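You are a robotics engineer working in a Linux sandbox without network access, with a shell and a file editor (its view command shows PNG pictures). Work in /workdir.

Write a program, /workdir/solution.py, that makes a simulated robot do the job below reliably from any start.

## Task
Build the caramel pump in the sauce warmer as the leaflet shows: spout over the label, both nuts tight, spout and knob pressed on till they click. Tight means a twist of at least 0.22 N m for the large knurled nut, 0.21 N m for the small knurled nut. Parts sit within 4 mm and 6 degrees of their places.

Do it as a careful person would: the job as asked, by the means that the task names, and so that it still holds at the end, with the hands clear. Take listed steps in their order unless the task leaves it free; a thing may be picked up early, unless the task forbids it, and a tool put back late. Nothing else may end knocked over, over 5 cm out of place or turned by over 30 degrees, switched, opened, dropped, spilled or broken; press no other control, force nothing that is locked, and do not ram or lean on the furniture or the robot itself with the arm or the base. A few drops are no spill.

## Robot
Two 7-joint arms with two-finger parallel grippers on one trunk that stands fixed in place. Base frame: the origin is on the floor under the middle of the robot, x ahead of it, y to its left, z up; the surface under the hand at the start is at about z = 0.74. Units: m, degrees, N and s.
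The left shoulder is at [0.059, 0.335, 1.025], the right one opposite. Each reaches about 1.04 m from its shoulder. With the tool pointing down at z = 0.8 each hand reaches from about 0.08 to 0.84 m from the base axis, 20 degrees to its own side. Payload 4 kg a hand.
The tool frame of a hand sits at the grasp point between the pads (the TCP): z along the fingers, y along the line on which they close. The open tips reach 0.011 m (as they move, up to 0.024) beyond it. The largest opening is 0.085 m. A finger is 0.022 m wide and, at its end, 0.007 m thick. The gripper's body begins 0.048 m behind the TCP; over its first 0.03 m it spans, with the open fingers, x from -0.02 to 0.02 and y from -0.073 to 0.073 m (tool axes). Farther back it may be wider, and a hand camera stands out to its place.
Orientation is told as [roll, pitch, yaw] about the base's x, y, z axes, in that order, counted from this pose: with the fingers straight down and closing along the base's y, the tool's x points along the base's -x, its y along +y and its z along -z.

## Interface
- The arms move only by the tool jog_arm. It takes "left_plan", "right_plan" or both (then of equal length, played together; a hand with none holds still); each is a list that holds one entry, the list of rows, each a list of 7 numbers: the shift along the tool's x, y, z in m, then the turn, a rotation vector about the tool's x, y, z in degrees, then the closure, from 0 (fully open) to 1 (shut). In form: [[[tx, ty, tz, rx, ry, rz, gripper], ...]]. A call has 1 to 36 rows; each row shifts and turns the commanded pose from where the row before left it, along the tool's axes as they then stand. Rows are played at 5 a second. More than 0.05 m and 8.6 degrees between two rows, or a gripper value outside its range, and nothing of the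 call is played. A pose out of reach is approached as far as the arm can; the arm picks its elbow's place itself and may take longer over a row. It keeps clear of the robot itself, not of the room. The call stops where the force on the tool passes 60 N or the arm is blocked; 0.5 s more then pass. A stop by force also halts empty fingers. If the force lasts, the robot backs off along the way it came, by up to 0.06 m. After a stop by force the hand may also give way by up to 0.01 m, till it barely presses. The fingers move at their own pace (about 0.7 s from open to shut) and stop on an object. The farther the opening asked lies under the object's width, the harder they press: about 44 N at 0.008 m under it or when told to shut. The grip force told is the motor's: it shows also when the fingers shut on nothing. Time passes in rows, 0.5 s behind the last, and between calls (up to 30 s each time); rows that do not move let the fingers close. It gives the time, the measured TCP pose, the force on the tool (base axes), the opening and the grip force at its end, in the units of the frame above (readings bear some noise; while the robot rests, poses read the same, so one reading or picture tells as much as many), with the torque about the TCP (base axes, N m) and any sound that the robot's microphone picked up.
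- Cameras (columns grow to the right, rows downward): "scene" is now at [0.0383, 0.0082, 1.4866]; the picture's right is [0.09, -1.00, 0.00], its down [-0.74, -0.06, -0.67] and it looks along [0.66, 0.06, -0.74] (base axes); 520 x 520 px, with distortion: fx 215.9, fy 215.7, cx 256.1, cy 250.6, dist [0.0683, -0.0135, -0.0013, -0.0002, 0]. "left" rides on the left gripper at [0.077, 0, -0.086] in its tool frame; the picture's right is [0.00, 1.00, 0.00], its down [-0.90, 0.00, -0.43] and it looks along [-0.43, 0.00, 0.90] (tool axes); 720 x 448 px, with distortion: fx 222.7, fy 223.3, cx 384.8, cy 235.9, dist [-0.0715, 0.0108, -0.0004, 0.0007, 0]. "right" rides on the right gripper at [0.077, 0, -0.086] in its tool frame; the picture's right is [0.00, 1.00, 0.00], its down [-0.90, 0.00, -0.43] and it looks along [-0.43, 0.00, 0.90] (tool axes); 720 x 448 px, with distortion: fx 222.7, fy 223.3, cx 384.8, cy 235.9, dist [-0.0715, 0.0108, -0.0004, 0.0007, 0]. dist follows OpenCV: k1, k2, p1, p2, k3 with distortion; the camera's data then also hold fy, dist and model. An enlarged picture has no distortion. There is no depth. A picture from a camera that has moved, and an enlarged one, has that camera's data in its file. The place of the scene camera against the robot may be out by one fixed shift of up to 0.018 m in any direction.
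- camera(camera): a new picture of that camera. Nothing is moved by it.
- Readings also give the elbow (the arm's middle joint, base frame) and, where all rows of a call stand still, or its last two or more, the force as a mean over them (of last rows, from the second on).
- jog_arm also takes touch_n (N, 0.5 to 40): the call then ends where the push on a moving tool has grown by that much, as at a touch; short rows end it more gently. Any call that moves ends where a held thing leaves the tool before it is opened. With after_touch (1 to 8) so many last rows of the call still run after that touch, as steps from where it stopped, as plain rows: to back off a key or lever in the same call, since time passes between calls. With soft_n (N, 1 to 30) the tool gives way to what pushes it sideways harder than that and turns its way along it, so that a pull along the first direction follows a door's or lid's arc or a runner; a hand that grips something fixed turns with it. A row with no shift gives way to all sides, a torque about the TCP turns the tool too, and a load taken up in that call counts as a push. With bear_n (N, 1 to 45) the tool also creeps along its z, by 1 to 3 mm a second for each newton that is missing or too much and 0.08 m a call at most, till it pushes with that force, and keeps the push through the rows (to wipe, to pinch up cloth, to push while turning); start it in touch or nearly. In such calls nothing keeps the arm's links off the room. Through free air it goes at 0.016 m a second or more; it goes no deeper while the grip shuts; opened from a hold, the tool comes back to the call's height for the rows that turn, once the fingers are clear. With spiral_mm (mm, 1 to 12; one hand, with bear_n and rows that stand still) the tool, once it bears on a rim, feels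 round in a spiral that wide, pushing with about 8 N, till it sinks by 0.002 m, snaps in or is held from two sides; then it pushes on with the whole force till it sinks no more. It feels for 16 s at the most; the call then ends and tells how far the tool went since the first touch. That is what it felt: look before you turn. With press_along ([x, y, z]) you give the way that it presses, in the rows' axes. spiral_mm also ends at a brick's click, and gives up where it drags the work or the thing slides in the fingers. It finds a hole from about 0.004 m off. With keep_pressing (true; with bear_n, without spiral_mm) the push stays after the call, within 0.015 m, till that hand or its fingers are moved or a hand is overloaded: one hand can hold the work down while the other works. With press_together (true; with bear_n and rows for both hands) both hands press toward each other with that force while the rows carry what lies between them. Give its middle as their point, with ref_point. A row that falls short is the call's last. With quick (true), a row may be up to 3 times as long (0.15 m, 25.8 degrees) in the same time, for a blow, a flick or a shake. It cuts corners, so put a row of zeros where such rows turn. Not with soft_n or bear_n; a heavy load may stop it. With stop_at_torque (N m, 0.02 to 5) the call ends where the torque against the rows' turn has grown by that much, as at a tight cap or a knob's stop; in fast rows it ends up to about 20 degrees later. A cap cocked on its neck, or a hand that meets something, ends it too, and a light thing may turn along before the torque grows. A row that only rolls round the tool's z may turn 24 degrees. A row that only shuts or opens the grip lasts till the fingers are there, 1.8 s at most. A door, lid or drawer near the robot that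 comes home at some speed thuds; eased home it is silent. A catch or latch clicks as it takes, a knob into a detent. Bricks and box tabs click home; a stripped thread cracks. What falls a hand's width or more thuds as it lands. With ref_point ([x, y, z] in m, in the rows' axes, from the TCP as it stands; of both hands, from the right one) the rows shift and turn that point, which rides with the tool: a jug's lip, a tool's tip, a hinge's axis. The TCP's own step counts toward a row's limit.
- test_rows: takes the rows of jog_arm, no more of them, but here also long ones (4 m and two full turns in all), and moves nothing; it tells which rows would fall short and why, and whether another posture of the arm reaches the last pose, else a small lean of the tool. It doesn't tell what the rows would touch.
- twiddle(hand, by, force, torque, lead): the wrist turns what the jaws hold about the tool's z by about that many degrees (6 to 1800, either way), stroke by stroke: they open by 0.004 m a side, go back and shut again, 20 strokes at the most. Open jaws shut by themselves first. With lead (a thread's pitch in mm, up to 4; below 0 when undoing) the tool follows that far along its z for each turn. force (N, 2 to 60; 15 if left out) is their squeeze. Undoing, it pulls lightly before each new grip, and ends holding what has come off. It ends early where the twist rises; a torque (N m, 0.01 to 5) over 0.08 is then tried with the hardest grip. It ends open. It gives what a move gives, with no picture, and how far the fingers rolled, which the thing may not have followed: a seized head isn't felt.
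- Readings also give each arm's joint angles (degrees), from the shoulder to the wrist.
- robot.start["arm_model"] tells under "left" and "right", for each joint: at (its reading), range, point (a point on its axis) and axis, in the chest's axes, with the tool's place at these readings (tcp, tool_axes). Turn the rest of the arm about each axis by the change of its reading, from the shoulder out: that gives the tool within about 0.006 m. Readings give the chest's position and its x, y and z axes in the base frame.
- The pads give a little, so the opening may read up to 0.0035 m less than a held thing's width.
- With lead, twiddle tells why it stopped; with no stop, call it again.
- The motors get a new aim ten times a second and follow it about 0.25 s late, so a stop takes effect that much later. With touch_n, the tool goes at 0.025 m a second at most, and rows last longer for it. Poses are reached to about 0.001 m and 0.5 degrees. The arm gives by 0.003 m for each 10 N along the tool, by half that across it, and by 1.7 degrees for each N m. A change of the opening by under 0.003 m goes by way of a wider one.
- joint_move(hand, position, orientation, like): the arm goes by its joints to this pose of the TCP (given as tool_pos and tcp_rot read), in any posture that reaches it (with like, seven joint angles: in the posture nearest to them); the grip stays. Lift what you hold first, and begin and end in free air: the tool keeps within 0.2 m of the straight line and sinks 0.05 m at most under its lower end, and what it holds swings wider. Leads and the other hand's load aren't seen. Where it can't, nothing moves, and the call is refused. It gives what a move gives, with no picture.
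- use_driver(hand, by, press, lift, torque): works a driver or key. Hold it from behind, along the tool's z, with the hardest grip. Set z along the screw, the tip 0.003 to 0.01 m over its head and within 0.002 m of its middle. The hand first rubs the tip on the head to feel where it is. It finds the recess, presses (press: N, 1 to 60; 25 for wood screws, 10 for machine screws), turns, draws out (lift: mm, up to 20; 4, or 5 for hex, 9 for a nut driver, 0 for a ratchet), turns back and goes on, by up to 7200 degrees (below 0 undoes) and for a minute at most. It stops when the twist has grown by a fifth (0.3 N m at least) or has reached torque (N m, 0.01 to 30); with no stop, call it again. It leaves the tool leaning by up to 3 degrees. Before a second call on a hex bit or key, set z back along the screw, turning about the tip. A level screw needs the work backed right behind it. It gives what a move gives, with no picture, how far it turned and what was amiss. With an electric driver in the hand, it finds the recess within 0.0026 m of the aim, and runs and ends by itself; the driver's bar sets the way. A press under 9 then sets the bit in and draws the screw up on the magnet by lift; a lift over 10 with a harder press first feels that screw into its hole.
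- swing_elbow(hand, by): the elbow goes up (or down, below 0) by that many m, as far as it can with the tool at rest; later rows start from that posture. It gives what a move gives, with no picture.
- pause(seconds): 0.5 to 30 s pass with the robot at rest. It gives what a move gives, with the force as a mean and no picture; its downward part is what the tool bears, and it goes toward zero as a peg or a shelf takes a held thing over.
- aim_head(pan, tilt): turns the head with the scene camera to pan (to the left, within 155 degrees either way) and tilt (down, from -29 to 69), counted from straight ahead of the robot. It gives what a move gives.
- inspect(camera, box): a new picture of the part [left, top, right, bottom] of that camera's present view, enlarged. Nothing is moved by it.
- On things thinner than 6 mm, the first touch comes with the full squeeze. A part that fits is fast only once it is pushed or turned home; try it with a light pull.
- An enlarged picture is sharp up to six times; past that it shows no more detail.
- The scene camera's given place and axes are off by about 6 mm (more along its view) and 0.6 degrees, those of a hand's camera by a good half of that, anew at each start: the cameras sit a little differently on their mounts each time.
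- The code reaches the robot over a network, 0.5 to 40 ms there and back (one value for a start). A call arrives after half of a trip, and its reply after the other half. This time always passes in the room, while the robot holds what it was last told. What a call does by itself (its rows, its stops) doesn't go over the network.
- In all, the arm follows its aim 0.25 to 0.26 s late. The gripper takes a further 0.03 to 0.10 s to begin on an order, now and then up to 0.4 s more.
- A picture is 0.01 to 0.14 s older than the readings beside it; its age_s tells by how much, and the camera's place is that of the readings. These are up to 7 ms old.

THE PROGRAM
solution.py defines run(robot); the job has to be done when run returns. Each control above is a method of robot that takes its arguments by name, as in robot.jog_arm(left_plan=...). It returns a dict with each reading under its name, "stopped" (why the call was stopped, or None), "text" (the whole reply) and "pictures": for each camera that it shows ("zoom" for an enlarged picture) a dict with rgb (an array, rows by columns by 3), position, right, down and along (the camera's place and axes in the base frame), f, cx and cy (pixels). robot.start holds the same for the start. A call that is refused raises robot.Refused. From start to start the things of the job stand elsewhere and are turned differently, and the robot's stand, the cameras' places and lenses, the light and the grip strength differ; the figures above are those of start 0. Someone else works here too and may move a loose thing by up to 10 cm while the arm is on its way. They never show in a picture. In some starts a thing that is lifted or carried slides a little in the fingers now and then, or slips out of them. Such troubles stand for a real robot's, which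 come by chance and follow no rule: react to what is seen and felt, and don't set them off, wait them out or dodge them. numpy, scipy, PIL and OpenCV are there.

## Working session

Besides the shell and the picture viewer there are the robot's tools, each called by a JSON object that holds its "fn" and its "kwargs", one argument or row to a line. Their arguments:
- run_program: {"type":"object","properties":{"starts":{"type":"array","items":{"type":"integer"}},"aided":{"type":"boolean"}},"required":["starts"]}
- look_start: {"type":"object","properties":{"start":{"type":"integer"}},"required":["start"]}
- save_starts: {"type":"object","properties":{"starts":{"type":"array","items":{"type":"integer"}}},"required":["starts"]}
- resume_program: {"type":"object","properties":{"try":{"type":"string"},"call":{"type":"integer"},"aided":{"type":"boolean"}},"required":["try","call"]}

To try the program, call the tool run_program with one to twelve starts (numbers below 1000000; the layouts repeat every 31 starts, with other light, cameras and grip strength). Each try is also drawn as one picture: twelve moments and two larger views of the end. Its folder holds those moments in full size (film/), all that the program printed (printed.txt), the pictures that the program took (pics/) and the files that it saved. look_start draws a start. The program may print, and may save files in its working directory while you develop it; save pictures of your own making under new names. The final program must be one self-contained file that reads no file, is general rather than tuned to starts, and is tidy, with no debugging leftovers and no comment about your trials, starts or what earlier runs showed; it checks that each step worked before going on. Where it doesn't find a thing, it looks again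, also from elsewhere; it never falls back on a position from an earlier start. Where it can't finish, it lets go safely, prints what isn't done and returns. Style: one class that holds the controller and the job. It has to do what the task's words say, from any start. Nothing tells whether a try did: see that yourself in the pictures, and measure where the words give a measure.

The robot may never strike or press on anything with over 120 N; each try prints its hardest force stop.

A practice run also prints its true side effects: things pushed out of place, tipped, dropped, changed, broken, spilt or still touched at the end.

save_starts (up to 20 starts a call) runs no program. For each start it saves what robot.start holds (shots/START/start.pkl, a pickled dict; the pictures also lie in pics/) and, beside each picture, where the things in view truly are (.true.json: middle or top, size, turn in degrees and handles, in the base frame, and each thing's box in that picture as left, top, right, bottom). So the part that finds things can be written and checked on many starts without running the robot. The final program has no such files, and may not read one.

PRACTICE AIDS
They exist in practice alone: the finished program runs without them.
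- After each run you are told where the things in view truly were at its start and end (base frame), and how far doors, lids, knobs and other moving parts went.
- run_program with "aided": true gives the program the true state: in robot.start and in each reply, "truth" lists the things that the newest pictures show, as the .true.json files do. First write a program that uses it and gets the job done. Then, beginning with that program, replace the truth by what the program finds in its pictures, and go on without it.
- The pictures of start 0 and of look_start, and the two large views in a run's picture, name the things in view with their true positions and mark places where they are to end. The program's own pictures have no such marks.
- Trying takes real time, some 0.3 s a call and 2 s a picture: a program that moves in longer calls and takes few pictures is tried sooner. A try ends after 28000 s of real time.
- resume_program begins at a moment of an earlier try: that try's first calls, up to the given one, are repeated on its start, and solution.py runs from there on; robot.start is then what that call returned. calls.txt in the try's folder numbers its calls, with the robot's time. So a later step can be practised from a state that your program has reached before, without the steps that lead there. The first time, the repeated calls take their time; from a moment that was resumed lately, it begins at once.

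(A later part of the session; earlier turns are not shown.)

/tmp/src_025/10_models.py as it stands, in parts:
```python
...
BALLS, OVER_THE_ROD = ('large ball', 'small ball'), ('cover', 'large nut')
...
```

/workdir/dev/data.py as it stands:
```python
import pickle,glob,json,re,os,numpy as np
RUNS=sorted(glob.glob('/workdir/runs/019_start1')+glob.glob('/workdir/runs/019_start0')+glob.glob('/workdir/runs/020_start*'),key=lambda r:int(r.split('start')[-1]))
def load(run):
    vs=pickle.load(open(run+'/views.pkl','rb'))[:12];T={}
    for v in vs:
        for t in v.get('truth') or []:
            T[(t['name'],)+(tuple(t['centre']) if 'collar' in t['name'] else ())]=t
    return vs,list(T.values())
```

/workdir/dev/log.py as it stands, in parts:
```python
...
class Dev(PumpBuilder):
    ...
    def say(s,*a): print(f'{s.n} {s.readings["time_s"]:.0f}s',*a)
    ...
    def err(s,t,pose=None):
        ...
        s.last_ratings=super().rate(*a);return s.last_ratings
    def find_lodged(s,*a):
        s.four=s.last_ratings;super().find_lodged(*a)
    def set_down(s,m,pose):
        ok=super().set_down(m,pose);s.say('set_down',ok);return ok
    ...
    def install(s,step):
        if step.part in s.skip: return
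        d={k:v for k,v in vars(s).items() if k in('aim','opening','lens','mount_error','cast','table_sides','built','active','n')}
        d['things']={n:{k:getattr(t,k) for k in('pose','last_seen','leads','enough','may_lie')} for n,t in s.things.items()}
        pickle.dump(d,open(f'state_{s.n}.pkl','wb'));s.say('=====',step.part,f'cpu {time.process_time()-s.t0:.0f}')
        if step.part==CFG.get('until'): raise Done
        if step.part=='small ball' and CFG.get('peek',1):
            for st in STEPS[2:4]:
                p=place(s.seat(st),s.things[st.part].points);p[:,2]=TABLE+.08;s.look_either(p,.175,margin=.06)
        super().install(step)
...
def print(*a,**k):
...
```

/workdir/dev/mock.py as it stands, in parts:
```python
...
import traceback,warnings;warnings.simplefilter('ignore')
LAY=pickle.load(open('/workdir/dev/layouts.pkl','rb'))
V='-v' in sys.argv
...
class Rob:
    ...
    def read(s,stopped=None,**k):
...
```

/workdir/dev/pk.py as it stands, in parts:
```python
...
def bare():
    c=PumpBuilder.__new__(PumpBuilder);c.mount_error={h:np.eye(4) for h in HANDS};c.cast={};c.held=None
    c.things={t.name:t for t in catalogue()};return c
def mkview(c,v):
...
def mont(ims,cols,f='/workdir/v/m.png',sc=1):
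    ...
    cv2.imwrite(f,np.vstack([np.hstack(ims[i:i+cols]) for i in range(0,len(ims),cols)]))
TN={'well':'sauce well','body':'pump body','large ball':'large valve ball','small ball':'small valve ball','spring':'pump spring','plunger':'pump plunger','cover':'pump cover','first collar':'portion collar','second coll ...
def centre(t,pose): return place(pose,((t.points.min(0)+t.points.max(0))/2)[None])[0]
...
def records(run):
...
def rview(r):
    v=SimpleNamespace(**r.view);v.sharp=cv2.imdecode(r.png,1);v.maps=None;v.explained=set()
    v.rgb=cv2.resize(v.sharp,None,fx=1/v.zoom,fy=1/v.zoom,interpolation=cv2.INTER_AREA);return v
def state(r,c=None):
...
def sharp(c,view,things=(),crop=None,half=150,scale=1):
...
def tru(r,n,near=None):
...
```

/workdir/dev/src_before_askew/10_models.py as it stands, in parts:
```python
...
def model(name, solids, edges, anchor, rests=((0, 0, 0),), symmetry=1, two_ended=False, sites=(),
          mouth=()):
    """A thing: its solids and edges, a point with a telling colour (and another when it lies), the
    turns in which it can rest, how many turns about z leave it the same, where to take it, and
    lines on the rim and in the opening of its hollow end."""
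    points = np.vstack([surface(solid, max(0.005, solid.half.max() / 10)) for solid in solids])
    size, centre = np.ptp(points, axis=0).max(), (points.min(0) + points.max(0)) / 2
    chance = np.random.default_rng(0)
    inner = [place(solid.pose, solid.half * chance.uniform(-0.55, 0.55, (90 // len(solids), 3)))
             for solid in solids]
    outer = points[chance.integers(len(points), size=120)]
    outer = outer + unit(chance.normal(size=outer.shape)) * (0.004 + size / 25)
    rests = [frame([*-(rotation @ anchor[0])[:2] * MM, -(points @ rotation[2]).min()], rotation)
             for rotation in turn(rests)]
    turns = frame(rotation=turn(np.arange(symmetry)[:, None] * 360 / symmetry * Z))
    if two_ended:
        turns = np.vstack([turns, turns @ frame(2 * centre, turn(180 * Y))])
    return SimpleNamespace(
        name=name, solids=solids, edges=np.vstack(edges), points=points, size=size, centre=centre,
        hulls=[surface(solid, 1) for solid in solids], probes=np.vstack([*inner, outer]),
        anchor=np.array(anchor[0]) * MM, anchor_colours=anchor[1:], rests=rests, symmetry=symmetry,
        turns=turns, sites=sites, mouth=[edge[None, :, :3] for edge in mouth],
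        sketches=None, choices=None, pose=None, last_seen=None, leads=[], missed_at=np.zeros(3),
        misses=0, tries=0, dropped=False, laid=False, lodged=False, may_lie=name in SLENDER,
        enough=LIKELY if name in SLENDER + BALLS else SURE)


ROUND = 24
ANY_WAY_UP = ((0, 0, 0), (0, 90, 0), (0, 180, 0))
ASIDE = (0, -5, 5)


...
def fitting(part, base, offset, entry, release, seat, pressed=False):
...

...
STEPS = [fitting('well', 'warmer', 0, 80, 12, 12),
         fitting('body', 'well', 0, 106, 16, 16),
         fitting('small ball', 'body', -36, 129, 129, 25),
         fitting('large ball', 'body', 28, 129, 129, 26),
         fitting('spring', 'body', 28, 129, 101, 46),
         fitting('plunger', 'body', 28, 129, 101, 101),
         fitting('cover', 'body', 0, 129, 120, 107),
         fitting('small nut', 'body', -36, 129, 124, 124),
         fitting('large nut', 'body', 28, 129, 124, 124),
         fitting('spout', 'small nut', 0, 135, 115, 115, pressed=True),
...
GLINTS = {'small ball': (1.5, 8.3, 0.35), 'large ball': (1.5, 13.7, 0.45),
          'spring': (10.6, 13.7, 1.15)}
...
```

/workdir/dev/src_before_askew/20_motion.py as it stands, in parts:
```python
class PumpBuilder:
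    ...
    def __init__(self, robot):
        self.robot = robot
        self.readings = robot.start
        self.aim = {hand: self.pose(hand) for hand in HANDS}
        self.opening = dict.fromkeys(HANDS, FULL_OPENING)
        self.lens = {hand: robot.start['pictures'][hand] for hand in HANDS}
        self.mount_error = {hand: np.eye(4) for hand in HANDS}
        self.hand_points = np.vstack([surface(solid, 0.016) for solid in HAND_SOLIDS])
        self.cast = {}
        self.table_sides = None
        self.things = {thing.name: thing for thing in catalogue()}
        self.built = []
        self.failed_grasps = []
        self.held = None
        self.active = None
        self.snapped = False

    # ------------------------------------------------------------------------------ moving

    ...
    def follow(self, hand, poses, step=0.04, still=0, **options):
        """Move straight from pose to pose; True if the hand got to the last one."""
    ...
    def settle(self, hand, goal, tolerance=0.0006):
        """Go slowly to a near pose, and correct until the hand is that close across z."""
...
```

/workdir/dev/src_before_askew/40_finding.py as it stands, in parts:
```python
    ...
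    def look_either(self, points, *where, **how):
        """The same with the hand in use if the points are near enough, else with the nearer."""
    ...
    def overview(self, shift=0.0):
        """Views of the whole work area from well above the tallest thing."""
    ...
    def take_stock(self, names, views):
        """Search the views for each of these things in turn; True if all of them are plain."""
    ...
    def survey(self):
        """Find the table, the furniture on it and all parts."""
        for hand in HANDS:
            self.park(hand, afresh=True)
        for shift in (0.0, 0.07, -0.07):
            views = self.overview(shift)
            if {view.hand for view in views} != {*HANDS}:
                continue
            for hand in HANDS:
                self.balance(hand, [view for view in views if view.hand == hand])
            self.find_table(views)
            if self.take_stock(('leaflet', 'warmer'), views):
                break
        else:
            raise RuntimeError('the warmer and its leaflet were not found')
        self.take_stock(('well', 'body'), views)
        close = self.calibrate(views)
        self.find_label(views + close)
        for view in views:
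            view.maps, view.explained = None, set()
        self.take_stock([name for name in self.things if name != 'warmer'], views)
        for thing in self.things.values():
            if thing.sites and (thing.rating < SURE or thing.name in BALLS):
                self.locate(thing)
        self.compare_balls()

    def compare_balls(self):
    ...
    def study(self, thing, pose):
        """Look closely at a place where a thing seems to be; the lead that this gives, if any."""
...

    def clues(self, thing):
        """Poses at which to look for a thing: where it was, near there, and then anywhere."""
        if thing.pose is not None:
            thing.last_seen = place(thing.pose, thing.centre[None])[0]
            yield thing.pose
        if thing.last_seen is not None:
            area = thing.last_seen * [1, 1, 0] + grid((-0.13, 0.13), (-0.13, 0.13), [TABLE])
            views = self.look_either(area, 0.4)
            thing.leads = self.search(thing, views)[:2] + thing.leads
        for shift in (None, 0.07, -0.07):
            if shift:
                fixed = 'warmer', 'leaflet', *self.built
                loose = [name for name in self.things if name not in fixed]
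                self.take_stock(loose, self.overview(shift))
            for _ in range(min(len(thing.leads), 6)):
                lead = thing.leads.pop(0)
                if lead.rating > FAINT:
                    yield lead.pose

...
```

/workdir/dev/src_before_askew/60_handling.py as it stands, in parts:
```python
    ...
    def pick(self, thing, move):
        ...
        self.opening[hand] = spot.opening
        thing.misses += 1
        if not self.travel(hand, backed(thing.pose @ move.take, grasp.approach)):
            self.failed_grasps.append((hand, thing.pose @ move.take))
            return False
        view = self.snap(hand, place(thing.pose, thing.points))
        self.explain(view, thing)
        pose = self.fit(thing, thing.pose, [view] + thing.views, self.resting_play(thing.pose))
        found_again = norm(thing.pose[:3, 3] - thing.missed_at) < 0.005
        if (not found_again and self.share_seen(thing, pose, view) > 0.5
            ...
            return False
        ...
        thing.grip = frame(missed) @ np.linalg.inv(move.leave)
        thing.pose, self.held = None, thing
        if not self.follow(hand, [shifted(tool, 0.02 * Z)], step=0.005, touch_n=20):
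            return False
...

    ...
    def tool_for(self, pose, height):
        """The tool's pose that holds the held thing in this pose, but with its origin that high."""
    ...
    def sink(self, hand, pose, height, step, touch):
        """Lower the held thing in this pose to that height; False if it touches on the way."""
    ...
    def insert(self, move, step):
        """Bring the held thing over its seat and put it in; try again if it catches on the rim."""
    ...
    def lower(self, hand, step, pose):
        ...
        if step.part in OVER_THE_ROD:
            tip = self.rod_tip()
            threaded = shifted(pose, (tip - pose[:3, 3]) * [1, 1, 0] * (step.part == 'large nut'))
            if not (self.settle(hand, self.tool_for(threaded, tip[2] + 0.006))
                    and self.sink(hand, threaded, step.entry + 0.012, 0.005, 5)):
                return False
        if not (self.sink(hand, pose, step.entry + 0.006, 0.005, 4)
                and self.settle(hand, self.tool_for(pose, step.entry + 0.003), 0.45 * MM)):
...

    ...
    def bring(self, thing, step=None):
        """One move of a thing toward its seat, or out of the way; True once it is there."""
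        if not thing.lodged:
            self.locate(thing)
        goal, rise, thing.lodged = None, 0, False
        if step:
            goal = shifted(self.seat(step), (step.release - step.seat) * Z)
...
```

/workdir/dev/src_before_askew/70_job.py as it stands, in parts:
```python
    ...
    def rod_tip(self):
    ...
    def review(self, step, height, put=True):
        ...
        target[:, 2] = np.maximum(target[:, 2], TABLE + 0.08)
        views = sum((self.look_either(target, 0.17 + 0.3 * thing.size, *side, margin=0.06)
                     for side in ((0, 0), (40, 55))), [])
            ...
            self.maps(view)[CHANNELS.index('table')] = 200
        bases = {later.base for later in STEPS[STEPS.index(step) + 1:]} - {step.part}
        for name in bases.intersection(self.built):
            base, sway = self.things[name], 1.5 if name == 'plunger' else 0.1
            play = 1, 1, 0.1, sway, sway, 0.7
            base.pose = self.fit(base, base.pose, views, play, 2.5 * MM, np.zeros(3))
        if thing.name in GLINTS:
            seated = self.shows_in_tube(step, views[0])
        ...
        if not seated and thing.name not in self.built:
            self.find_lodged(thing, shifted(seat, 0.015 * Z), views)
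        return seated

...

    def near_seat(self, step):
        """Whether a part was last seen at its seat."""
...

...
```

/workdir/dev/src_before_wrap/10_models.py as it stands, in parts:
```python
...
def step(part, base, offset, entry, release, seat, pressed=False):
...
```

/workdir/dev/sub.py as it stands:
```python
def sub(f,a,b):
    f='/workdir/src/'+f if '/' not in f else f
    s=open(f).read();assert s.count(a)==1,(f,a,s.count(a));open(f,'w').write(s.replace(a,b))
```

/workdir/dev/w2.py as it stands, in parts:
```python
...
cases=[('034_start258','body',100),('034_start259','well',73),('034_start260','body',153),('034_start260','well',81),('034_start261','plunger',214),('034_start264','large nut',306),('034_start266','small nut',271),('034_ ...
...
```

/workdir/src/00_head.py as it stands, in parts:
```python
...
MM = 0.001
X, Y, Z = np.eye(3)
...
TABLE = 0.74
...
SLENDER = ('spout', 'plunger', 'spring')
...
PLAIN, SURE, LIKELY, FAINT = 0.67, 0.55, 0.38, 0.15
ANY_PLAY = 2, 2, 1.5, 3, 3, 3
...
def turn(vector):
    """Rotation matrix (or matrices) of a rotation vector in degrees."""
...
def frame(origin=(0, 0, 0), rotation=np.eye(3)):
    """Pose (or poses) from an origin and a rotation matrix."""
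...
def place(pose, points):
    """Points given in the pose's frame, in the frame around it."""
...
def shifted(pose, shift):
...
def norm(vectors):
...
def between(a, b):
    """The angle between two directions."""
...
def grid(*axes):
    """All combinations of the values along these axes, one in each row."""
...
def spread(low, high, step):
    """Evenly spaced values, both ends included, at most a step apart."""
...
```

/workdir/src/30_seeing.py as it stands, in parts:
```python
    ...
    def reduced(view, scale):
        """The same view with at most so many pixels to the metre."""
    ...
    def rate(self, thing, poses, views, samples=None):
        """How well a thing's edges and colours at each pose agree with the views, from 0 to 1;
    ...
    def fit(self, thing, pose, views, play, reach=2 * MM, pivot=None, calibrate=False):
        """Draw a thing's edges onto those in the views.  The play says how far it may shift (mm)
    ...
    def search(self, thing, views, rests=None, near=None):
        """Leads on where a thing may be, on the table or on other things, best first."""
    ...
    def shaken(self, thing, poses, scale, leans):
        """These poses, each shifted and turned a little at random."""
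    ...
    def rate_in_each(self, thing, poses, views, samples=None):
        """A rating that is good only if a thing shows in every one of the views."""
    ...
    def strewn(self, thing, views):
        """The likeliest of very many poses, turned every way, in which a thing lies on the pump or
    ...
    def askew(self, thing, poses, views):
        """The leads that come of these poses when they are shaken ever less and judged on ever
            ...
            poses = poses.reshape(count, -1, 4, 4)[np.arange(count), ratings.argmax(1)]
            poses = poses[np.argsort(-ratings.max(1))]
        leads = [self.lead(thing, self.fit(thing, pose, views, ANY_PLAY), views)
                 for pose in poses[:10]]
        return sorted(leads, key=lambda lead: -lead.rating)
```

```bash
cd /workdir; grep -n "self.snapped = False" src/*.py; diff -rq src dev/src_before_askew; cat > /tmp/ed2.py <<'EOF'
import sys;sys.path.insert(0,'/workdir/dev')
from sub import sub
sub('20_motion.py',"""        self.snapped = False
""","""        self.snapped = False
        self.chance = np.random.default_rng(0)
""")
sub('10_models.py',"""        enough=LIKELY if name in SLENDER + BALLS else SURE)
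""","""        enough=LIKELY if name in ('spout', 'spring', *BALLS) else SURE, usual=1)


def centre_of(thing, pose):
    \"\"\"Where a thing's centre is in this pose (or in these).\"\"\"
    return place(pose, thing.centre[None])[..., 0, :]
""")
sub('10_models.py',"""ROUND = 24
""","""ROUND = 24
WARMER_TOP = np.array([100, 65, 80]) * MM
LARGE_TUBE, SMALL_TUBE = 28, -36
""")
for a,b in(("fitting('small ball', 'body', -36","fitting('small ball', 'body', SMALL_TUBE"),("fitting('large ball', 'body', 28","fitting('large ball', 'body', LARGE_TUBE"),("fitting('spring', 'body', 28","fitting('spring', 'body', LARGE_TUBE"),("fitting('plunger', 'body', 28","fitting('plunger', 'body', LARGE_TUBE"),("fitting('small nut', 'body', -36","fitting('small nut', 'body', SMALL_TUBE"),("fitting('large nut', 'body', 28","fitting('large nut', 'body', LARGE_TUBE")): sub('10_models.py',a,b)
f=open('/workdir/src/40_finding.py').read();i=f.index("    def clues(self, thing):")
f=f[:i]+'''    def pump_views(self, points, distance, margin):
        """Two views of a place on the pump, where a part need not have the table around it."""
        views = sum((self.look_either(points, distance, *side, margin=margin)
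                     for side in ((0, 0), (40, 55))), [])
        if not views:
            raise RuntimeError('no hand gets a view of the pump')
        for view in views:
            view.of_pump = True
        return views

    def find_lodged(self, thing):
        """Look for a part that is caught on the pump, from afar and then from close by."""
        top = place(self.things['warmer'].pose, grid((-1, 1), (-1, 1), (1, 1.6)) * WARMER_TOP)
        views = self.pump_views(top, 0.3, 0.5 * thing.size)
        poses = self.strewn(thing, views)
        if thing.pose is not None:
            poses = np.vstack([poses, self.shaken(thing, np.array([thing.pose] * 8000), 1.3, 13)])
        leads = self.askew(thing, poses, views)
        if leads[0].rating < 0.8 * thing.enough:
            return None
        thing.pose = leads[0].pose
        views = self.pump_views(place(thing.pose, thing.points), 0.17 + 0.5 * thing.size, 0.04)
        best = self.askew(thing, np.array([lead.pose for lead in leads]), views)[0]
        best.views = views
        return best if best.rating > 1.1 * thing.enough else None

    def clues(self, thing):
        """Poses at which to look for a thing: near where it was, and then anywhere."""
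        if thing.last_seen is not None:
            area = thing.last_seen * [1, 1, 0] + grid((-0.13, 0.13), (-0.13, 0.13), [TABLE])
            views = self.look_either(area, 0.4)
            thing.leads = self.search(thing, views)[:2] + thing.leads
        for shift in (None, 0.07, -0.07):
            if shift:
                fixed = 'warmer', 'leaflet', *self.built
                loose = [name for name in self.things if name not in fixed]
                self.take_stock(loose, self.overview(shift))
            for _ in range(min(len(thing.leads), 6)):
                lead = thing.leads.pop(0)
                if lead.rating > FAINT:
                    yield lead.pose

    def sightings(self, thing):
        """Close looks for a thing: where it was, on the pump if it fell there, and elsewhere."""
        tried = []
        if thing.pose is not None:
            thing.last_seen = centre_of(thing, thing.pose)
            if not thing.lodged:
                tried.append(thing.last_seen)
                yield self.study(thing, thing.pose)
        if (thing.dropped or thing.lodged) and thing.name not in BALLS:
            if norm((thing.last_seen - self.things['warmer'].pose[:3, 3])[:2]) < 0.18:
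                yield self.find_lodged(thing)
        for pose in self.clues(thing):
            if all(norm(centre_of(thing, pose) - earlier) > 0.008 for earlier in tried):
                tried.append(centre_of(thing, pose))
                yield self.study(thing, pose)

    def locate(self, thing):
        """Make sure of where a loose thing lies. A doubtful sighting counts only when no better
        one turns up."""
        best, enough = None, thing.enough if thing.dropped else min(thing.enough, 0.8 * thing.usual)
        for lead in self.sightings(thing):
            thing.pose = None
            if lead and (best is None or lead.rating > best.rating):
                best = lead
            if best and best.rating > enough:
                break
        if best is None:
            thing.pose = None
            raise RuntimeError(f'the {thing.name} was not found')
        thing.pose, thing.views, thing.usual, thing.leads = best.pose, best.views, best.rating, []
        thing.dropped, thing.lodged = False, best.views[0].of_pump
'''
open('/workdir/src/40_finding.py','w').write(f)
sub('60_handling.py',"found_again = norm(thing.pose[:3, 3] - thing.missed_at) < 0.005","found_again = thing.lodged or norm(thing.pose[:3, 3] - thing.missed_at) < 0.005")
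sub('60_handling.py',"        thing.pose, self.held = None, thing\n","        thing.pose, thing.lodged, self.held = None, False, thing\n")
sub('60_handling.py',"""        if not thing.lodged:
            self.locate(thing)
        goal, rise, thing.lodged = None, 0, False
""","""        self.locate(thing)
        goal, rise = None, 0
""")
sub('60_handling.py',"""            tip = self.rod_tip()
            threaded = shifted(pose, (tip - pose[:3, 3]) * [1, 1, 0] * (step.part == 'large nut'))
            if not (self.settle(hand, self.tool_for(threaded, tip[2] + 0.006))
                    and self.sink(hand, threaded, step.entry + 0.012, 0.005, 5)):
                return False
""","""            tip, tube = self.rod_tip(), place(self.things['body'].pose, LARGE_TUBE * MM * X[None])
            threaded = shifted(pose, (tip - tube[0]) * [1, 1, 0])
            way = [self.tool_for(threaded, tip[2] - 0.022), self.tool_for(pose, step.entry + 0.012)]
            if not (self.settle(hand, self.tool_for(threaded, tip[2] + 0.006))
                    and self.follow(hand, way, step=0.005, touch_n=5)):
                return False
""")
f=open('/workdir/src/70_job.py').read()
i=f.index("        views = sum((self.look_either(target");j=f.index("        bases = {later")
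f=f[:i]+"        views = self.pump_views(target, 0.17 + 0.3 * thing.size, 0.06)\n"+f[j:]
i=f.index("            base, sway = self.things[name]");j=f.index("        if thing.name in GLINTS:")
f=f[:i]+"            self.refit(self.things[name], views)\n"+f[j:]
i=f.index("            self.find_lodged(thing, shifted(seat");j=f.index("    def near_seat")
f=f[:i]+'''            thing.pose = shifted(seat, 0.015 * Z)
            thing.lodged = thing.dropped = thing.may_lie = True
        return seated

    def refit(self, base, views):
        """Follow a part that sits in its place as it shifts within its play; the plunger can also
        be knocked well off the vertical."""
        sway = 1.5 if base.name == 'plunger' else 0.1
        play = 1, 1, 0.1, sway, sway, 0.7
        base.pose = self.fit(base, base.pose, views, play, 2.5 * MM, np.zeros(3))
        rating = self.rate(base, base.pose[None], views)[0]
        if base.name == 'plunger' and rating < SURE:
            leans = spread(-12, 12, 1)
            starts = frame(base.pose[:3, 3], turn(grid(leans, leans, [0])))
            start = starts[self.rate(base, starts, views).argmax()]
            pose = self.fit(base, start, views, play, 2.5 * MM, np.zeros(3))
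            if self.rate(base, pose[None], views)[0] > 1.2 * rating:
                base.pose = pose

'''+f[j:]
open('/workdir/src/70_job.py','w').write(f)
import re,glob
for n in glob.glob('/workdir/src/*.py'):
    f=open(n).read()
    g=re.sub(r"place\(((?:[^()]|\([^()]*\))*?), (thing|other)\.centre\[None\]\)\[(?::, )?0\]",r"centre_of(\2, \1)",f)
    open(n,'w').write(g)
EOF
python3 /tmp/ed2.py; grep -n "centre_of\|centre\[None" src/*.py | cut -c1-140; awk 'length>100' src/*.py; grep -n PLAIN src/*.py
```

```text
src/20_motion.py:21:        self.snapped = False
src/60_handling.py:143:        self.snapped = False
Files src/00_head.py and dev/src_before_askew/00_head.py differ
Files src/30_seeing.py and dev/src_before_askew/30_seeing.py differ
src/10_models.py:78:def centre_of(thing, pose):
src/10_models.py:80:    return place(pose, thing.centre[None])[..., 0, :]
src/20_motion.py:72:            thing.last_seen = centre_of(thing, self.pose(hand) @ thing.grip)
src/30_seeing.py:153:            offset, sight = centre_of(other, other.pose) - eye, unit(middle - eye)
src/30_seeing.py:175:        centres = centre_of(thing, poses)
src/30_seeing.py:344:        centres = centre_of(thing, poses)
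src/40_finding.py:243:            thing.last_seen = centre_of(thing, thing.pose)
src/40_finding.py:251:            if all(norm(centre_of(thing, pose) - earlier) > 0.008 for earlier in tried):
src/40_finding.py:252:                tried.append(centre_of(thing, pose))
src/50_planning.py:160:        centre = centre_of(thing, thing.pose)
src/70_job.py:28:            foot = centre_of(thing, thing.pose) * [1, 1, 0]
src/70_job.py:81:        last = thing.last_seen if thing.pose is None else centre_of(thing, thing.pose)
src/70_job.py:82:        return norm((last - centre_of(thing, self.seat(step)))[:2]) < 0.05
src/00_head.py:45:PLAIN, SURE, LIKELY, FAINT = 0.67, 0.55, 0.38, 0.15
src/70_job.py:56:            plain = ratings[0] > 0.2 if put else ratings[0] > PLAIN and not step.pressed
```

```bash
cd /workdir; python3 - <<'E'
import sys;sys.path.insert(0,'/workdir/dev')
from sub import sub
sub('/workdir/dev/pk.py',"c.cast={};c.held=None\n","c.cast={};c.held=None;c.chance=np.random.default_rng(0)\n")
sub('/workdir/dev/pk.py',"v.maps=None;v.explained=set()\n    v.rgb","v.maps=None;v.explained=set();v.of_pump='pump_views' in r.tag or 'review' in r.tag\n    v.rgb")
sub('/workdir/dev/log.py',"""    def find_lodged(s,*a):
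        s.four=s.last_ratings;super().find_lodged(*a)
""","""    def askew(s,t,*a):
        L=super().askew(t,*a);s.say('askew',t.name,f'{L[0].rating:.2f}',s.err(t,L[0].pose));return L
""")
sub('/workdir/dev/log.py',"('pose','last_seen','leads','enough','may_lie')","('pose','last_seen','leads','usual','may_lie')")
E
cat > dev/w3.py <<'E'
from pk import *
for run in sorted(glob.glob('/workdir/runs/'+sys.argv[1])):
    run=os.path.basename(run);R=[r for r in records(run) if 'review' in r.tag and 'plunger' in r.built];out=[]
    for a,b in zip(R,R[1:]):
        if b.n-a.n>3 or 'knob' in b.built: continue
        c=state(b);t=c.things['plunger'];views=[rview(a),rview(b)];p0=t.pose
        old=c.fit(t,p0,views,(1,1,.1,1.5,1.5,.7),2.5*MM,np.zeros(3));r0=c.rate(t,old[None],views)[0]
        c.refit(t,views);x=tru(b,'plunger')
        ch=norm((t.pose-old)[:3,2])>1e-6
        out.append(f'{r0*100:.0f}'+(f"->{c.rate(t,t.pose[None],views)[0]*100:.0f}[t{between(t.pose[:3,2],Z):.1f}/{x and x['tilt']} e{x and err(t,t.pose,b.truth)}]" if ch else (f"(t{x['tilt']})" if x and x['tilt']>2 else '')))
    print(run,*out,flush=True)
E
cd dev; export OMP_NUM_THREADS=1; (python3 w3.py '034*' > /tmp/a.txt 2>&1 &  python3 w3.py '03[23]*' > /tmp/b.txt 2>&1; wait); cat /tmp/a.txt /tmp/b.txt
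```

```text
Still running in the background as job /tmp/bash_jobs.1000/4b1b95917935 (pid 11919).
```

```bash
cat /tmp/a.txt /tmp/b.txt
```

```text
034_start258
034_start259 45 44 48 50 38 44 54 29 25 21 0->15[t16.5/0 e[-9.73 -8.12 -1.92]] 0->14[t16.8/0 e[-9.87 -8.38 -1.97]]
034_start260
034_start261
034_start262 46 45 46 40 44 58 47 29 26 0->15[t16.6/0 e[-8.8  -7.31 -1.92]]
034_start263 47 53 50 39 47 57 30 25 0->12[t15.9/0 e[-9.4  -7.1  -1.76]]
034_start264 52 44 40 12->55[t10.1/10 e[-0.8   0.32 -1.74]]
034_start265
034_start266 45 50
034_start267 44 52 50 49 49 35 41 59 31 23 0->14[t16.2/0 e[-8.43 -8.56 -1.89]]
032_start218 46 45 48 38 42 58 35 25 0
032_start219 48 51 48 32 45 55 29 25 0->14[t15.7/0 e[-10.14  -9.2   -1.71]]
032_start220
032_start222 44 47 48 41 46 57 27 24 0->13[t16.4/0 e[-10.18  -8.7   -1.94]]
032_start225
032_start229 46 53 42->51[t0.5/0 e[ 0.57  1.26 -0.04]] 33 39 57 29 25 0->10[t16.2/0 e[ 7.94 -7.45 -1.83]]
032_start230 47 47 48 39 43 52 28 23 0->5[t14.4/0 e[-7.37 -9.31 -1.48]]
032_start232 46 47 48 36 41 63 31 25 0->15[t15.8/0 e[-8.42 -9.8  -1.79]]
032_start237 49 49 46 36 44 54 28 23 0->13[t16.9/0 e[-10.13  -8.56  -2.01]]
032_start244 45 45 44 41 47 53 35 26 0->10[t16.1/0 e[ 8.75 -7.86 -1.82]]
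032_start245 52 46 46 35 41 53 30 24 0->11[t16.5/0 e[-8.06 -9.54 -1.84]]
032_start246 44 55 53 41 48 62 36 26 0->12[t15.6/0 e[ 9.55  7.6  -1.74]]
033_start248 49 47 47 40 47 54 32 25 0->13[t16.5/None eNone]
033_start249 46 50 40 38 41 53 29 25 0->3[t11.2/None eNone]
```

```bash
kill -- -$(cat /tmp/bash_jobs.1000/4b1b95917935/pid); cd /workdir; python3 - <<'E'
import sys;sys.path.insert(0,'/workdir/dev')
from sub import sub
sub('70_job.py',"""        rating = self.rate(base, base.pose[None], views)[0]
        if base.name == 'plunger' and rating < SURE:
            leans = spread(-12, 12, 1)
            starts = frame(base.pose[:3, 3], turn(grid(leans, leans, [0])))
            start = starts[self.rate(base, starts, views).argmax()]
            pose = self.fit(base, start, views, play, 2.5 * MM, np.zeros(3))
            if self.rate(base, pose[None], views)[0] > 1.2 * rating:
                base.pose = pose
""","""        loose = base.name == 'plunger' and 'large nut' not in self.built
        if loose and self.rate(base, base.pose[None], views)[0] < 2 * FAINT:
            leans = spread(-12, 12, 1.5)
            starts = frame(base.pose[:3, 3], turn(grid(leans, leans, [0])))
            start = starts[self.rate(base, starts, views).argmax()]
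            pose = self.fit(base, start, views, play, 2.5 * MM, np.zeros(3))
            if self.rate(base, pose[None], views)[0] > LIKELY:
                base.pose = pose
""")
E
cat > dev/w4.py <<'E'
from pk import *
from w2 import cases
for run,name,n in cases[int(sys.argv[1])::2]:
    R=[r for r in records(run) if n-8<=r.n<=n and 'review' in r.tag][-2:]
    c=state(R[-1]);views=[rview(r) for r in R];t=c.things[name];seat=shifted(t.pose,.015*Z);t.pose=None;t0=time.time()
    P=np.vstack([c.strewn(t,views),c.shaken(t,np.array([seat]*8000),1.3,13)]);t1=time.time()
    L=c.askew(t,P,views);x=tru(R[-1],name);t2=time.time()
    L2=c.askew(t,np.array([l.pose for l in L]),views)
    print(run[-3:],name,f'{t1-t0:.0f}+{t2-t1:.0f}s',x and x['tilt'],*[f"| {l.rating:.2f} e{norm(centre(t,l.pose)-x['centre'])*1e3 if x else -1:.0f} t{between(l.pose[:3,2],Z):.0f}" for l in L[:3]+L2[:1]],flush=True)
E
cd dev; export OMP_NUM_THREADS=1; (python3 w4.py 0 > /tmp/a.txt 2>&1 &  python3 w4.py 1 > /tmp/b.txt 2>&1; wait); cat /tmp/a.txt /tmp/b.txt
```

```text
258 body 9+8s 139 | 0.55 e193 t74 | 0.53 e188 t70 | 0.46 e169 t136 | 0.56 e194 t75
260 body 10+7s 56 | 0.72 e86 t98 | 0.69 e86 t98 | 0.68 e86 t98 | 0.70 e113 t107
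261 plunger 9+7s 135 | 0.74 e2 t136 | 0.73 e2 t135 | 0.73 e1 t135 | 0.74 e2 t136
266 small nut 8+7s 90 | 0.78 e1 t90 | 0.78 e1 t90 | 0.78 e1 t90 | 0.78 e1 t90
265 plunger 9+8s 94 | 0.55 e205 t26 | 0.53 e211 t21 | 0.52 e212 t21 | 0.55 e209 t20
267 knob 9+7s 90 | 0.04 e897 t57 | 0.04 e903 t104 | 0.04 e900 t69 | 0.04 e896 t57
259 well 9+8s 79 | 0.72 e6 t79 | 0.70 e6 t80 | 0.70 e6 t80 | 0.71 e6 t80
260 well 9+7s 35 | 0.88 e1 t35 | 0.88 e1 t35 | 0.88 e1 t35 | 0.88 e2 t35
264 large nut 8+7s 157 | 0.86 e1 t160 | 0.86 e1 t160 | 0.86 e1 t160 | 0.87 e1 t160
267 cover 9+8s 35 | 0.45 e6 t48 | 0.44 e7 t50 | 0.43 e7 t49 | 0.45 e3 t47
262 spring 8+7s 90 | 0.04 e188 t12 | 0.02 e188 t12 | 0.02 e187 t12 | 0.04 e189 t12
```

```bash
cd /workdir/dev; cat > w5.py <<'E'
from pk import *
run,name='034_start267','cover'
RR=records(run);ims=[]
p=[r for r in RR if r.n>329][0].poses['cover']
for n in (244,328):
    R=[r for r in RR if n-8<=r.n<=n and 'review' in r.tag][-2:]
    c=state(R[-1]);views=[rview(r) for r in R];t=c.things[name];seat=shifted(t.pose,.015*Z)
    q=c.fit(t,p,views,ANY_PLAY);t.pose=q
    print(n,tru(R[-1],name),[c.rate(t,q[None],[v]) for v in views],c.lead(t,q,views).rating,between(q[:3,2],Z),err(t,q,R[-1].truth))
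    for k in (1,1.5,2.2,9): print(k,c.rate_in_each(t,q[None],[c.reduced(v,k*45/t.size) for v in views],150),end=' ')
    ims+=[sharp(c,v,[t]) for v in views]
    P=np.vstack([c.shaken(t,np.array([seat]*8000),1.3,13)]);L=c.askew(t,P,views)
    print(*[f"| {l.rating:.2f} {c.rate_in_each(t,l.pose[None],views)[0]:.2f} e{norm(err(t,l.pose,R[-1].truth)):.0f} t{between(l.pose[:3,2],Z):.0f}" for l in L])
mont(ims,2)
E
python3 w5.py
```

```text
244 {'name': 'pump cover', 'centre': [0.661, -0.065, 0.866], 'size': [0.056, 0.13, 0.01], 'yaw': -92.0, 'tilt': 35, 'foot_top_z': [0.846, 0.887]} [array([0.78]), array([0.65])] 0.5775734916425581 35.31860483807026 [ 0.36 -0.33 -0.05]
1 [0.51] 1.5 [0.55] 2.2 [0.57] 9 [0.65] | 0.43 0.62 e7 t51 | 0.42 0.61 e7 t48 | 0.42 0.61 e7 t50 | 0.42 0.55 e3 t46 | 0.42 0.60 e7 t48 | 0.41 0.61 e7 t51 | 0.41 0.60 e7 t51 | 0.41 0.61 e7 t48 | 0.40 0.59 e7 t51 | 0.40 0.53 e3 t45
328 {'name': 'pump cover', 'centre': [0.661, -0.065, 0.866], 'size': [0.056, 0.13, 0.01], 'yaw': -92.0, 'tilt': 35, 'foot_top_z': [0.846, 0.887]} [array([0.79]), array([0.86])] 0.6591104869514126 35.164602421610496 [ 0.78 -0.13 -0.1 ]
1 [0.66] 1.5 [0.71] 2.2 [0.74] 9 [0.77] | 0.66 0.82 e1 t34 | 0.65 0.81 e1 t33 | 0.65 0.81 e1 t33 | 0.65 0.81 e1 t33 | 0.65 0.81 e1 t33 | 0.65 0.81 e1 t33 | 0.65 0.81 e1 t33 | 0.65 0.81 e1 t33 | 0.64 0.81 e1 t33 | 0.64 0.81 e1 t32
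```

View /workdir/v/m.png

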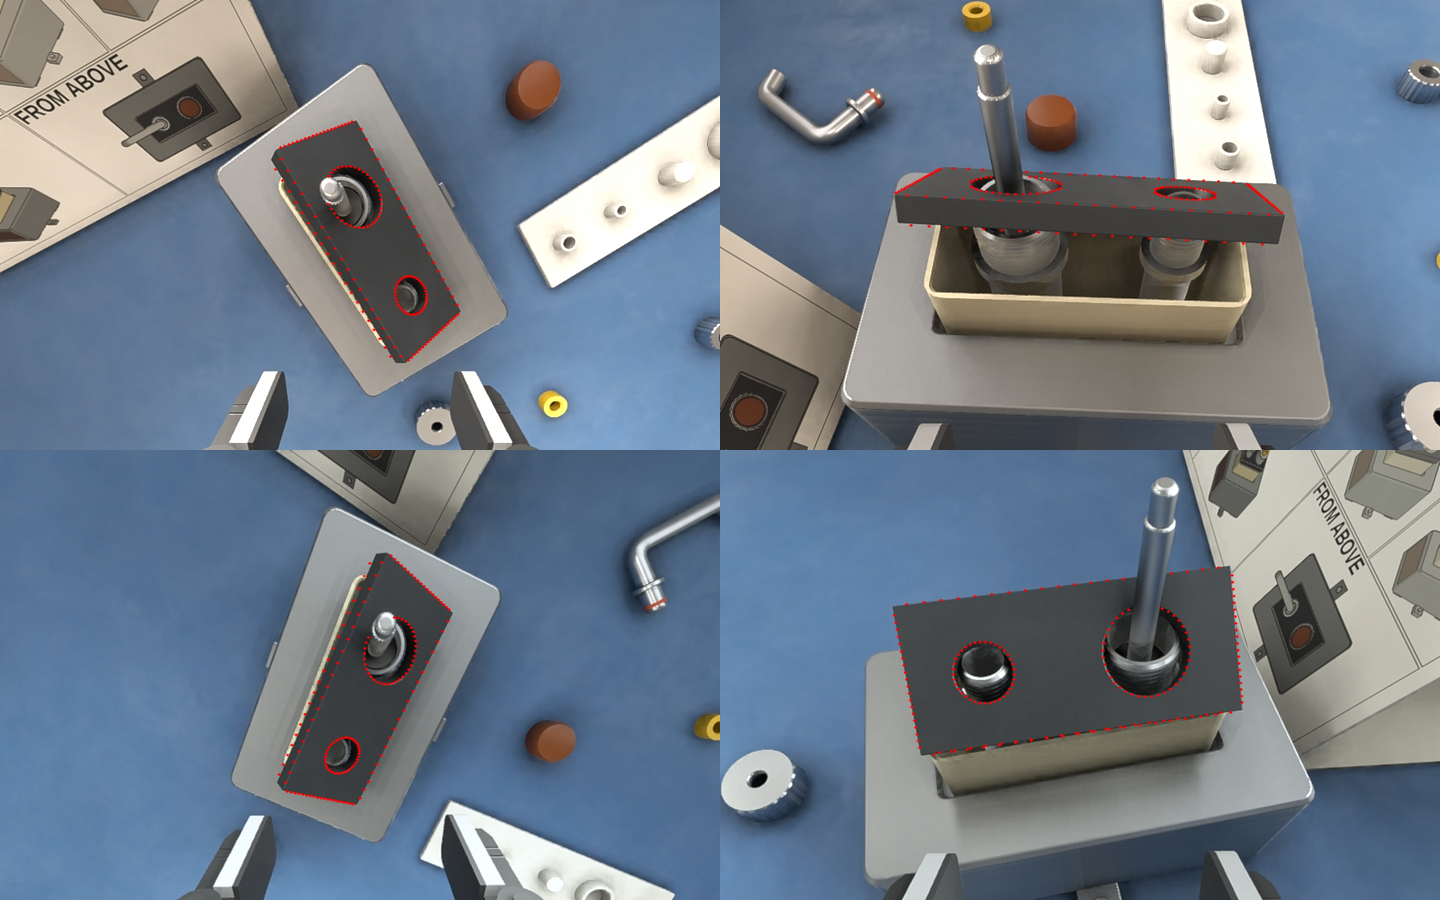

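```bash
cd /workdir; python3 - <<'E'
import sys;sys.path.insert(0,'/workdir/dev')
from sub import sub
sub('30_seeing.py',"""            poses = poses[np.argsort(-ratings.max(1))]
""","""            poses = poses[np.argsort(-ratings.max(1))]
            cells = np.c_[centre_of(thing, poses) / (0.08 * thing.size), 5 * poses[:, :3, 2],
                          3 * poses[:, :3, 0] * (thing.symmetry < ROUND)]
            poses = poses[np.sort(np.unique(np.rint(cells), axis=0, return_index=True)[1])]
""")
E
cat > dev/w6.py <<'E'
from pk import *
nxt={'well':['body'],'body':['spring','plunger'],'spring':['plunger'],'plunger':['cover'],'cover':['small nut'],'small nut':['large nut'],'large nut':['spout'],'spout':['first collar'],'first collar':['second collar'],'second collar':['knob']}
order=[s.part for s in STEPS]
for run in sys.argv[1:]:
    R=[r for r in records(run) if 'review' in r.tag];done=set()
    for a,b in zip(R,R[1:]):
        if b.n-a.n>3: continue
        cur=order[len(b.built)] if len(b.built)<13 else None
        if cur not in nxt or cur in done or 'tighten' in b.tag: continue
        done.add(cur)
        for name in nxt[cur]:
            c=state(b);t=c.things[name];t.pose=None;views=[rview(a),rview(b)]
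            seat=shifted(c.seat(STEPS[order.index(name)]),.015*Z) if name!='spout' or 1 else None
            P=np.vstack([c.strewn(t,views),c.shaken(t,np.array([seat]*8000),1.3,13)]);L=c.askew(t,P,views)
            raw=c.rate_in_each(t,np.array([l.pose for l in L]),views)
            print(run[-3:],name,f'lead {L[0].rating:.2f} raw {raw.max():.2f}',(centre(t,L[0].pose)-b.poses['warmer'][:3,3])*1e3,(centre(t,L[raw.argmax()].pose)-b.poses['warmer'][:3,3])*1e3,flush=True)
E
cd dev; export OMP_NUM_THREADS=1; (timeout 500 python3 w6.py 033_start248 033_start249 > /tmp/a.txt 2>&1 & timeout 500 python3 w6.py 033_start253 033_start255 > /tmp/b.txt 2>&1; wait); cat /tmp/a.txt /tmp/b.txt | sort -k2,3
```

```text
248 body lead 0.54 raw 0.54 [ 50.51  93.52 125.39] [ 50.51  93.52 125.39]
249 body lead 0.56 raw 0.56 [-144.03  -13.35  122.64] [-144.03  -13.35  122.64]
253 body lead 0.61 raw 0.61 [-136.3    -8.28  137.67] [-136.3    -8.28  137.67]
255 body lead 0.52 raw 0.52 [148.35  -1.78 109.12] [148.35  -1.78 109.12]
248 cover lead 0.28 raw 0.38 [-2.45  1.65 99.77] [-2.45  1.65 99.77]
249 cover lead 0.32 raw 0.48 [ 3.3  -1.96 98.34] [  4.62   1.2  103.65]
253 cover lead 0.26 raw 0.38 [ 2.69 -2.55 99.91] [ 2.69 -2.55 99.91]
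255 cover lead 0.32 raw 0.45 [  0.12  -0.79 100.7 ] [  0.12  -0.79 100.7 ]
248 first collar lead 0.10 raw 0.10 [74.19 70.33 99.33] [74.19 70.33 99.33]
249 first collar lead 0.05 raw 0.05 [ 78.47   9.43 127.59] [ 78.47   9.43 127.59]
253 first collar lead 0.12 raw 0.12 [68.6  71.91 92.3 ] [68.6  71.91 92.3 ]
255 first collar lead 0.06 raw 0.07 [ 91.77 -43.33  85.54] [ 92.49 -42.6   83.24]
248 knob lead 0.02 raw 0.02 [ 29.09  44.61 102.8 ] [ 29.09  44.61 102.8 ]
249 knob lead 0.04 raw 0.04 [116.75 -14.92 109.24] [116.75 -14.92 109.24]
253 knob lead 0.02 raw 0.02 [ 28.49  -4.68 181.24] [ 28.49  -4.68 181.24]
255 knob lead 0.02 raw 0.02 [36.05 46.69 95.85] [36.05 46.69 95.85]
248 large nut lead 0.71 raw 0.71 [-73.53  -1.92 115.3 ] [-73.53  -1.92 115.3 ]
249 large nut lead 0.72 raw 0.73 [-87.06 -28.62  93.93] [-88.34  24.33  89.31]
253 large nut lead 0.76 raw 0.76 [-84.73 -34.72 101.65] [-84.73 -34.72 101.65]
255 large nut lead 0.78 raw 0.78 [-73.18 -24.12 142.08] [-73.18 -24.12 142.08]
248 plunger lead 0.53 raw 0.53 [ 76.1  -38.12 113.56] [ 76.1  -38.12 113.56]
248 plunger lead 0.54 raw 0.54 [ 70.15  45.13 110.48] [ 70.15  45.13 110.48]
249 plunger lead 0.54 raw 0.54 [ 67.65 -46.43 109.64] [ 67.65 -46.43 109.64]
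249 plunger lead 0.54 raw 0.54 [ 74.45 -36.17 109.68] [ 74.45 -36.17 109.68]
253 plunger lead 0.57 raw 0.57 [ 73.03  39.9  109.67] [ 78.64 -22.24  91.68]
253 plunger lead 0.57 raw 0.57 [ 75.82 -37.72 108.74] [ 75.82 -37.72 108.74]
255 plunger lead 0.51 raw 0.52 [ 76.45 -19.6   95.15] [ 76.45 -19.6   95.15]
255 plunger lead 0.55 raw 0.55 [ 76.31 -39.98 112.05] [ 76.31 -39.98 112.05]
248 second collar lead 0.18 raw 0.90 [ 29.64   1.72 142.1 ] [ 29.64   1.72 142.1 ]
249 second collar lead 0.17 raw 0.87 [ 27.21  -1.31 141.7 ] [ 27.21  -1.31 141.7 ]
253 second collar lead 0.17 raw 0.84 [ 30.43  -2.42 141.81] [ 30.43  -2.42 141.81]
255 second collar lead 0.17 raw 0.83 [ 29.64  -0.03 141.83] [ 29.64  -0.03 141.83]
248 small nut lead 0.79 raw 0.79 [-75.44   6.94 112.66] [-75.44   6.94 112.66]
249 small nut lead 0.74 raw 0.82 [ 87.27 -10.47  86.02] [ 89.99 -14.03  79.7 ]
253 small nut lead 0.75 raw 0.75 [-81.03 -15.1   97.63] [-81.03 -15.1   97.63]
255 small nut lead 0.77 raw 0.77 [-84.67 -16.94  93.24] [-84.67 -16.94  93.24]
248 spout lead 0.65 raw 0.65 [ 12.51  42.84 175.71] [ 12.51  42.84 175.71]
249 spout lead 0.53 raw 0.59 [ 33.53  33.7  150.66] [-98.14 -10.38  56.58]
253 spout lead 0.57 raw 0.59 [ 18.73  36.66 179.37] [-89.63 -12.73  84.39]
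255 spout lead 0.45 raw 0.61 [ 41.29 -30.67 146.3 ] [-90.29 -13.4   82.25]
248 spring lead 0.18 raw 0.29 [ 40.02  -9.97 102.15] [ 40.02  -9.97 102.15]
249 spring lead 0.31 raw 0.48 [ 43.16  11.14 104.15] [ 38.24   3.34 105.47]
253 spring lead 0.34 raw 0.34 [ 54.05 -18.86  98.45] [ 54.05 -18.86  98.45]
255 spring lead 0.23 raw 0.37 [ 47.75   0.72 110.22] [ 36.61   0.69 105.06]
```

```bash
cd /workdir/dev; diff -rq ../src src_before_askew; cat > w7.py <<'E'
from pk import *
import pickle
from w2 import cases
order=[s.part for s in STEPS];out=[]
def job(run,n,name,cur=None):
    R=[r for r in records(run) if 'review' in r.tag]
    if n is None:
        a,b=[(a,b) for a,b in zip(R,R[1:]) if b.n-a.n<=3 and len(b.built)==order.index(cur) and 'tighten' not in b.tag][0]
    else: a,b=[r for r in R if n-8<=r.n<=n][-2:]
    c=state(b);t=c.things[name];t.pose=None;views=[rview(a),rview(b)]
    seat=shifted(c.seat(STEPS[order.index(name)]),.015*Z)
    P=np.vstack([c.strewn(t,views),c.shaken(t,np.array([seat]*8000),1.3,13)]);L=c.askew(t,P,views)
    out.append((run,name,n is not None,a,b,[l.pose for l in L],[l.rating for l in L]))
J=[(r,n,m) for r,m,n in cases if m not in('knob','spring')]
for run in('033_start248','033_start253'): J+=[(run,None,m,cu) for m,cu in(('body','well'),('plunger','body'),('small nut','cover'),('large nut','small nut'),('spout','large nut'))]
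for j in J[int(sys.argv[1])::2]: job(*j)
pickle.dump(out,open(f'/tmp/w7_{sys.argv[1]}.pkl','wb'))
E
export OMP_NUM_THREADS=1; (python3 w7.py 0 & python3 w7.py 1; wait); cat > w8.py <<'E'
from pk import *
import pickle
O=sum((pickle.load(open(f'/tmp/w7_{i}.pkl','rb')) for i in(0,1)),[]);O.sort(key=lambda o:(o[2],o[1]));ims=[]
for run,name,real,a,b,P,R in O:
    if real: continue
    c=state(b);t=c.things[name];t.pose=P[0];ims+=[sharp(c,rview(r),[t]) for r in(a,b)];print(run,name,R[0])
mont(ims,4,sc=.55)
E
python3 w8.py
```

```text
Files ../src/00_head.py and src_before_askew/00_head.py differ
Files ../src/10_models.py and src_before_askew/10_models.py differ
Files ../src/20_motion.py and src_before_askew/20_motion.py differ
Files ../src/30_seeing.py and src_before_askew/30_seeing.py differ
Files ../src/40_finding.py and src_before_askew/40_finding.py differ
Files ../src/50_planning.py and src_before_askew/50_planning.py differ
Files ../src/60_handling.py and src_before_askew/60_handling.py differ
Files ../src/70_job.py and src_before_askew/70_job.py differ
033_start253 body 0.6083332275916532
033_start248 body 0.536395526905233
033_start248 large nut 0.7148614845340727
033_start253 large nut 0.7613976986468862
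033_start248 plunger 0.5435037916919527
033_start253 plunger 0.5679406334903915
033_start253 small nut 0.7525507475458338
033_start248 small nut 0.7886373564448582
033_start253 spout 0.5661046196495444
033_start248 spout 0.6489523365392741
```

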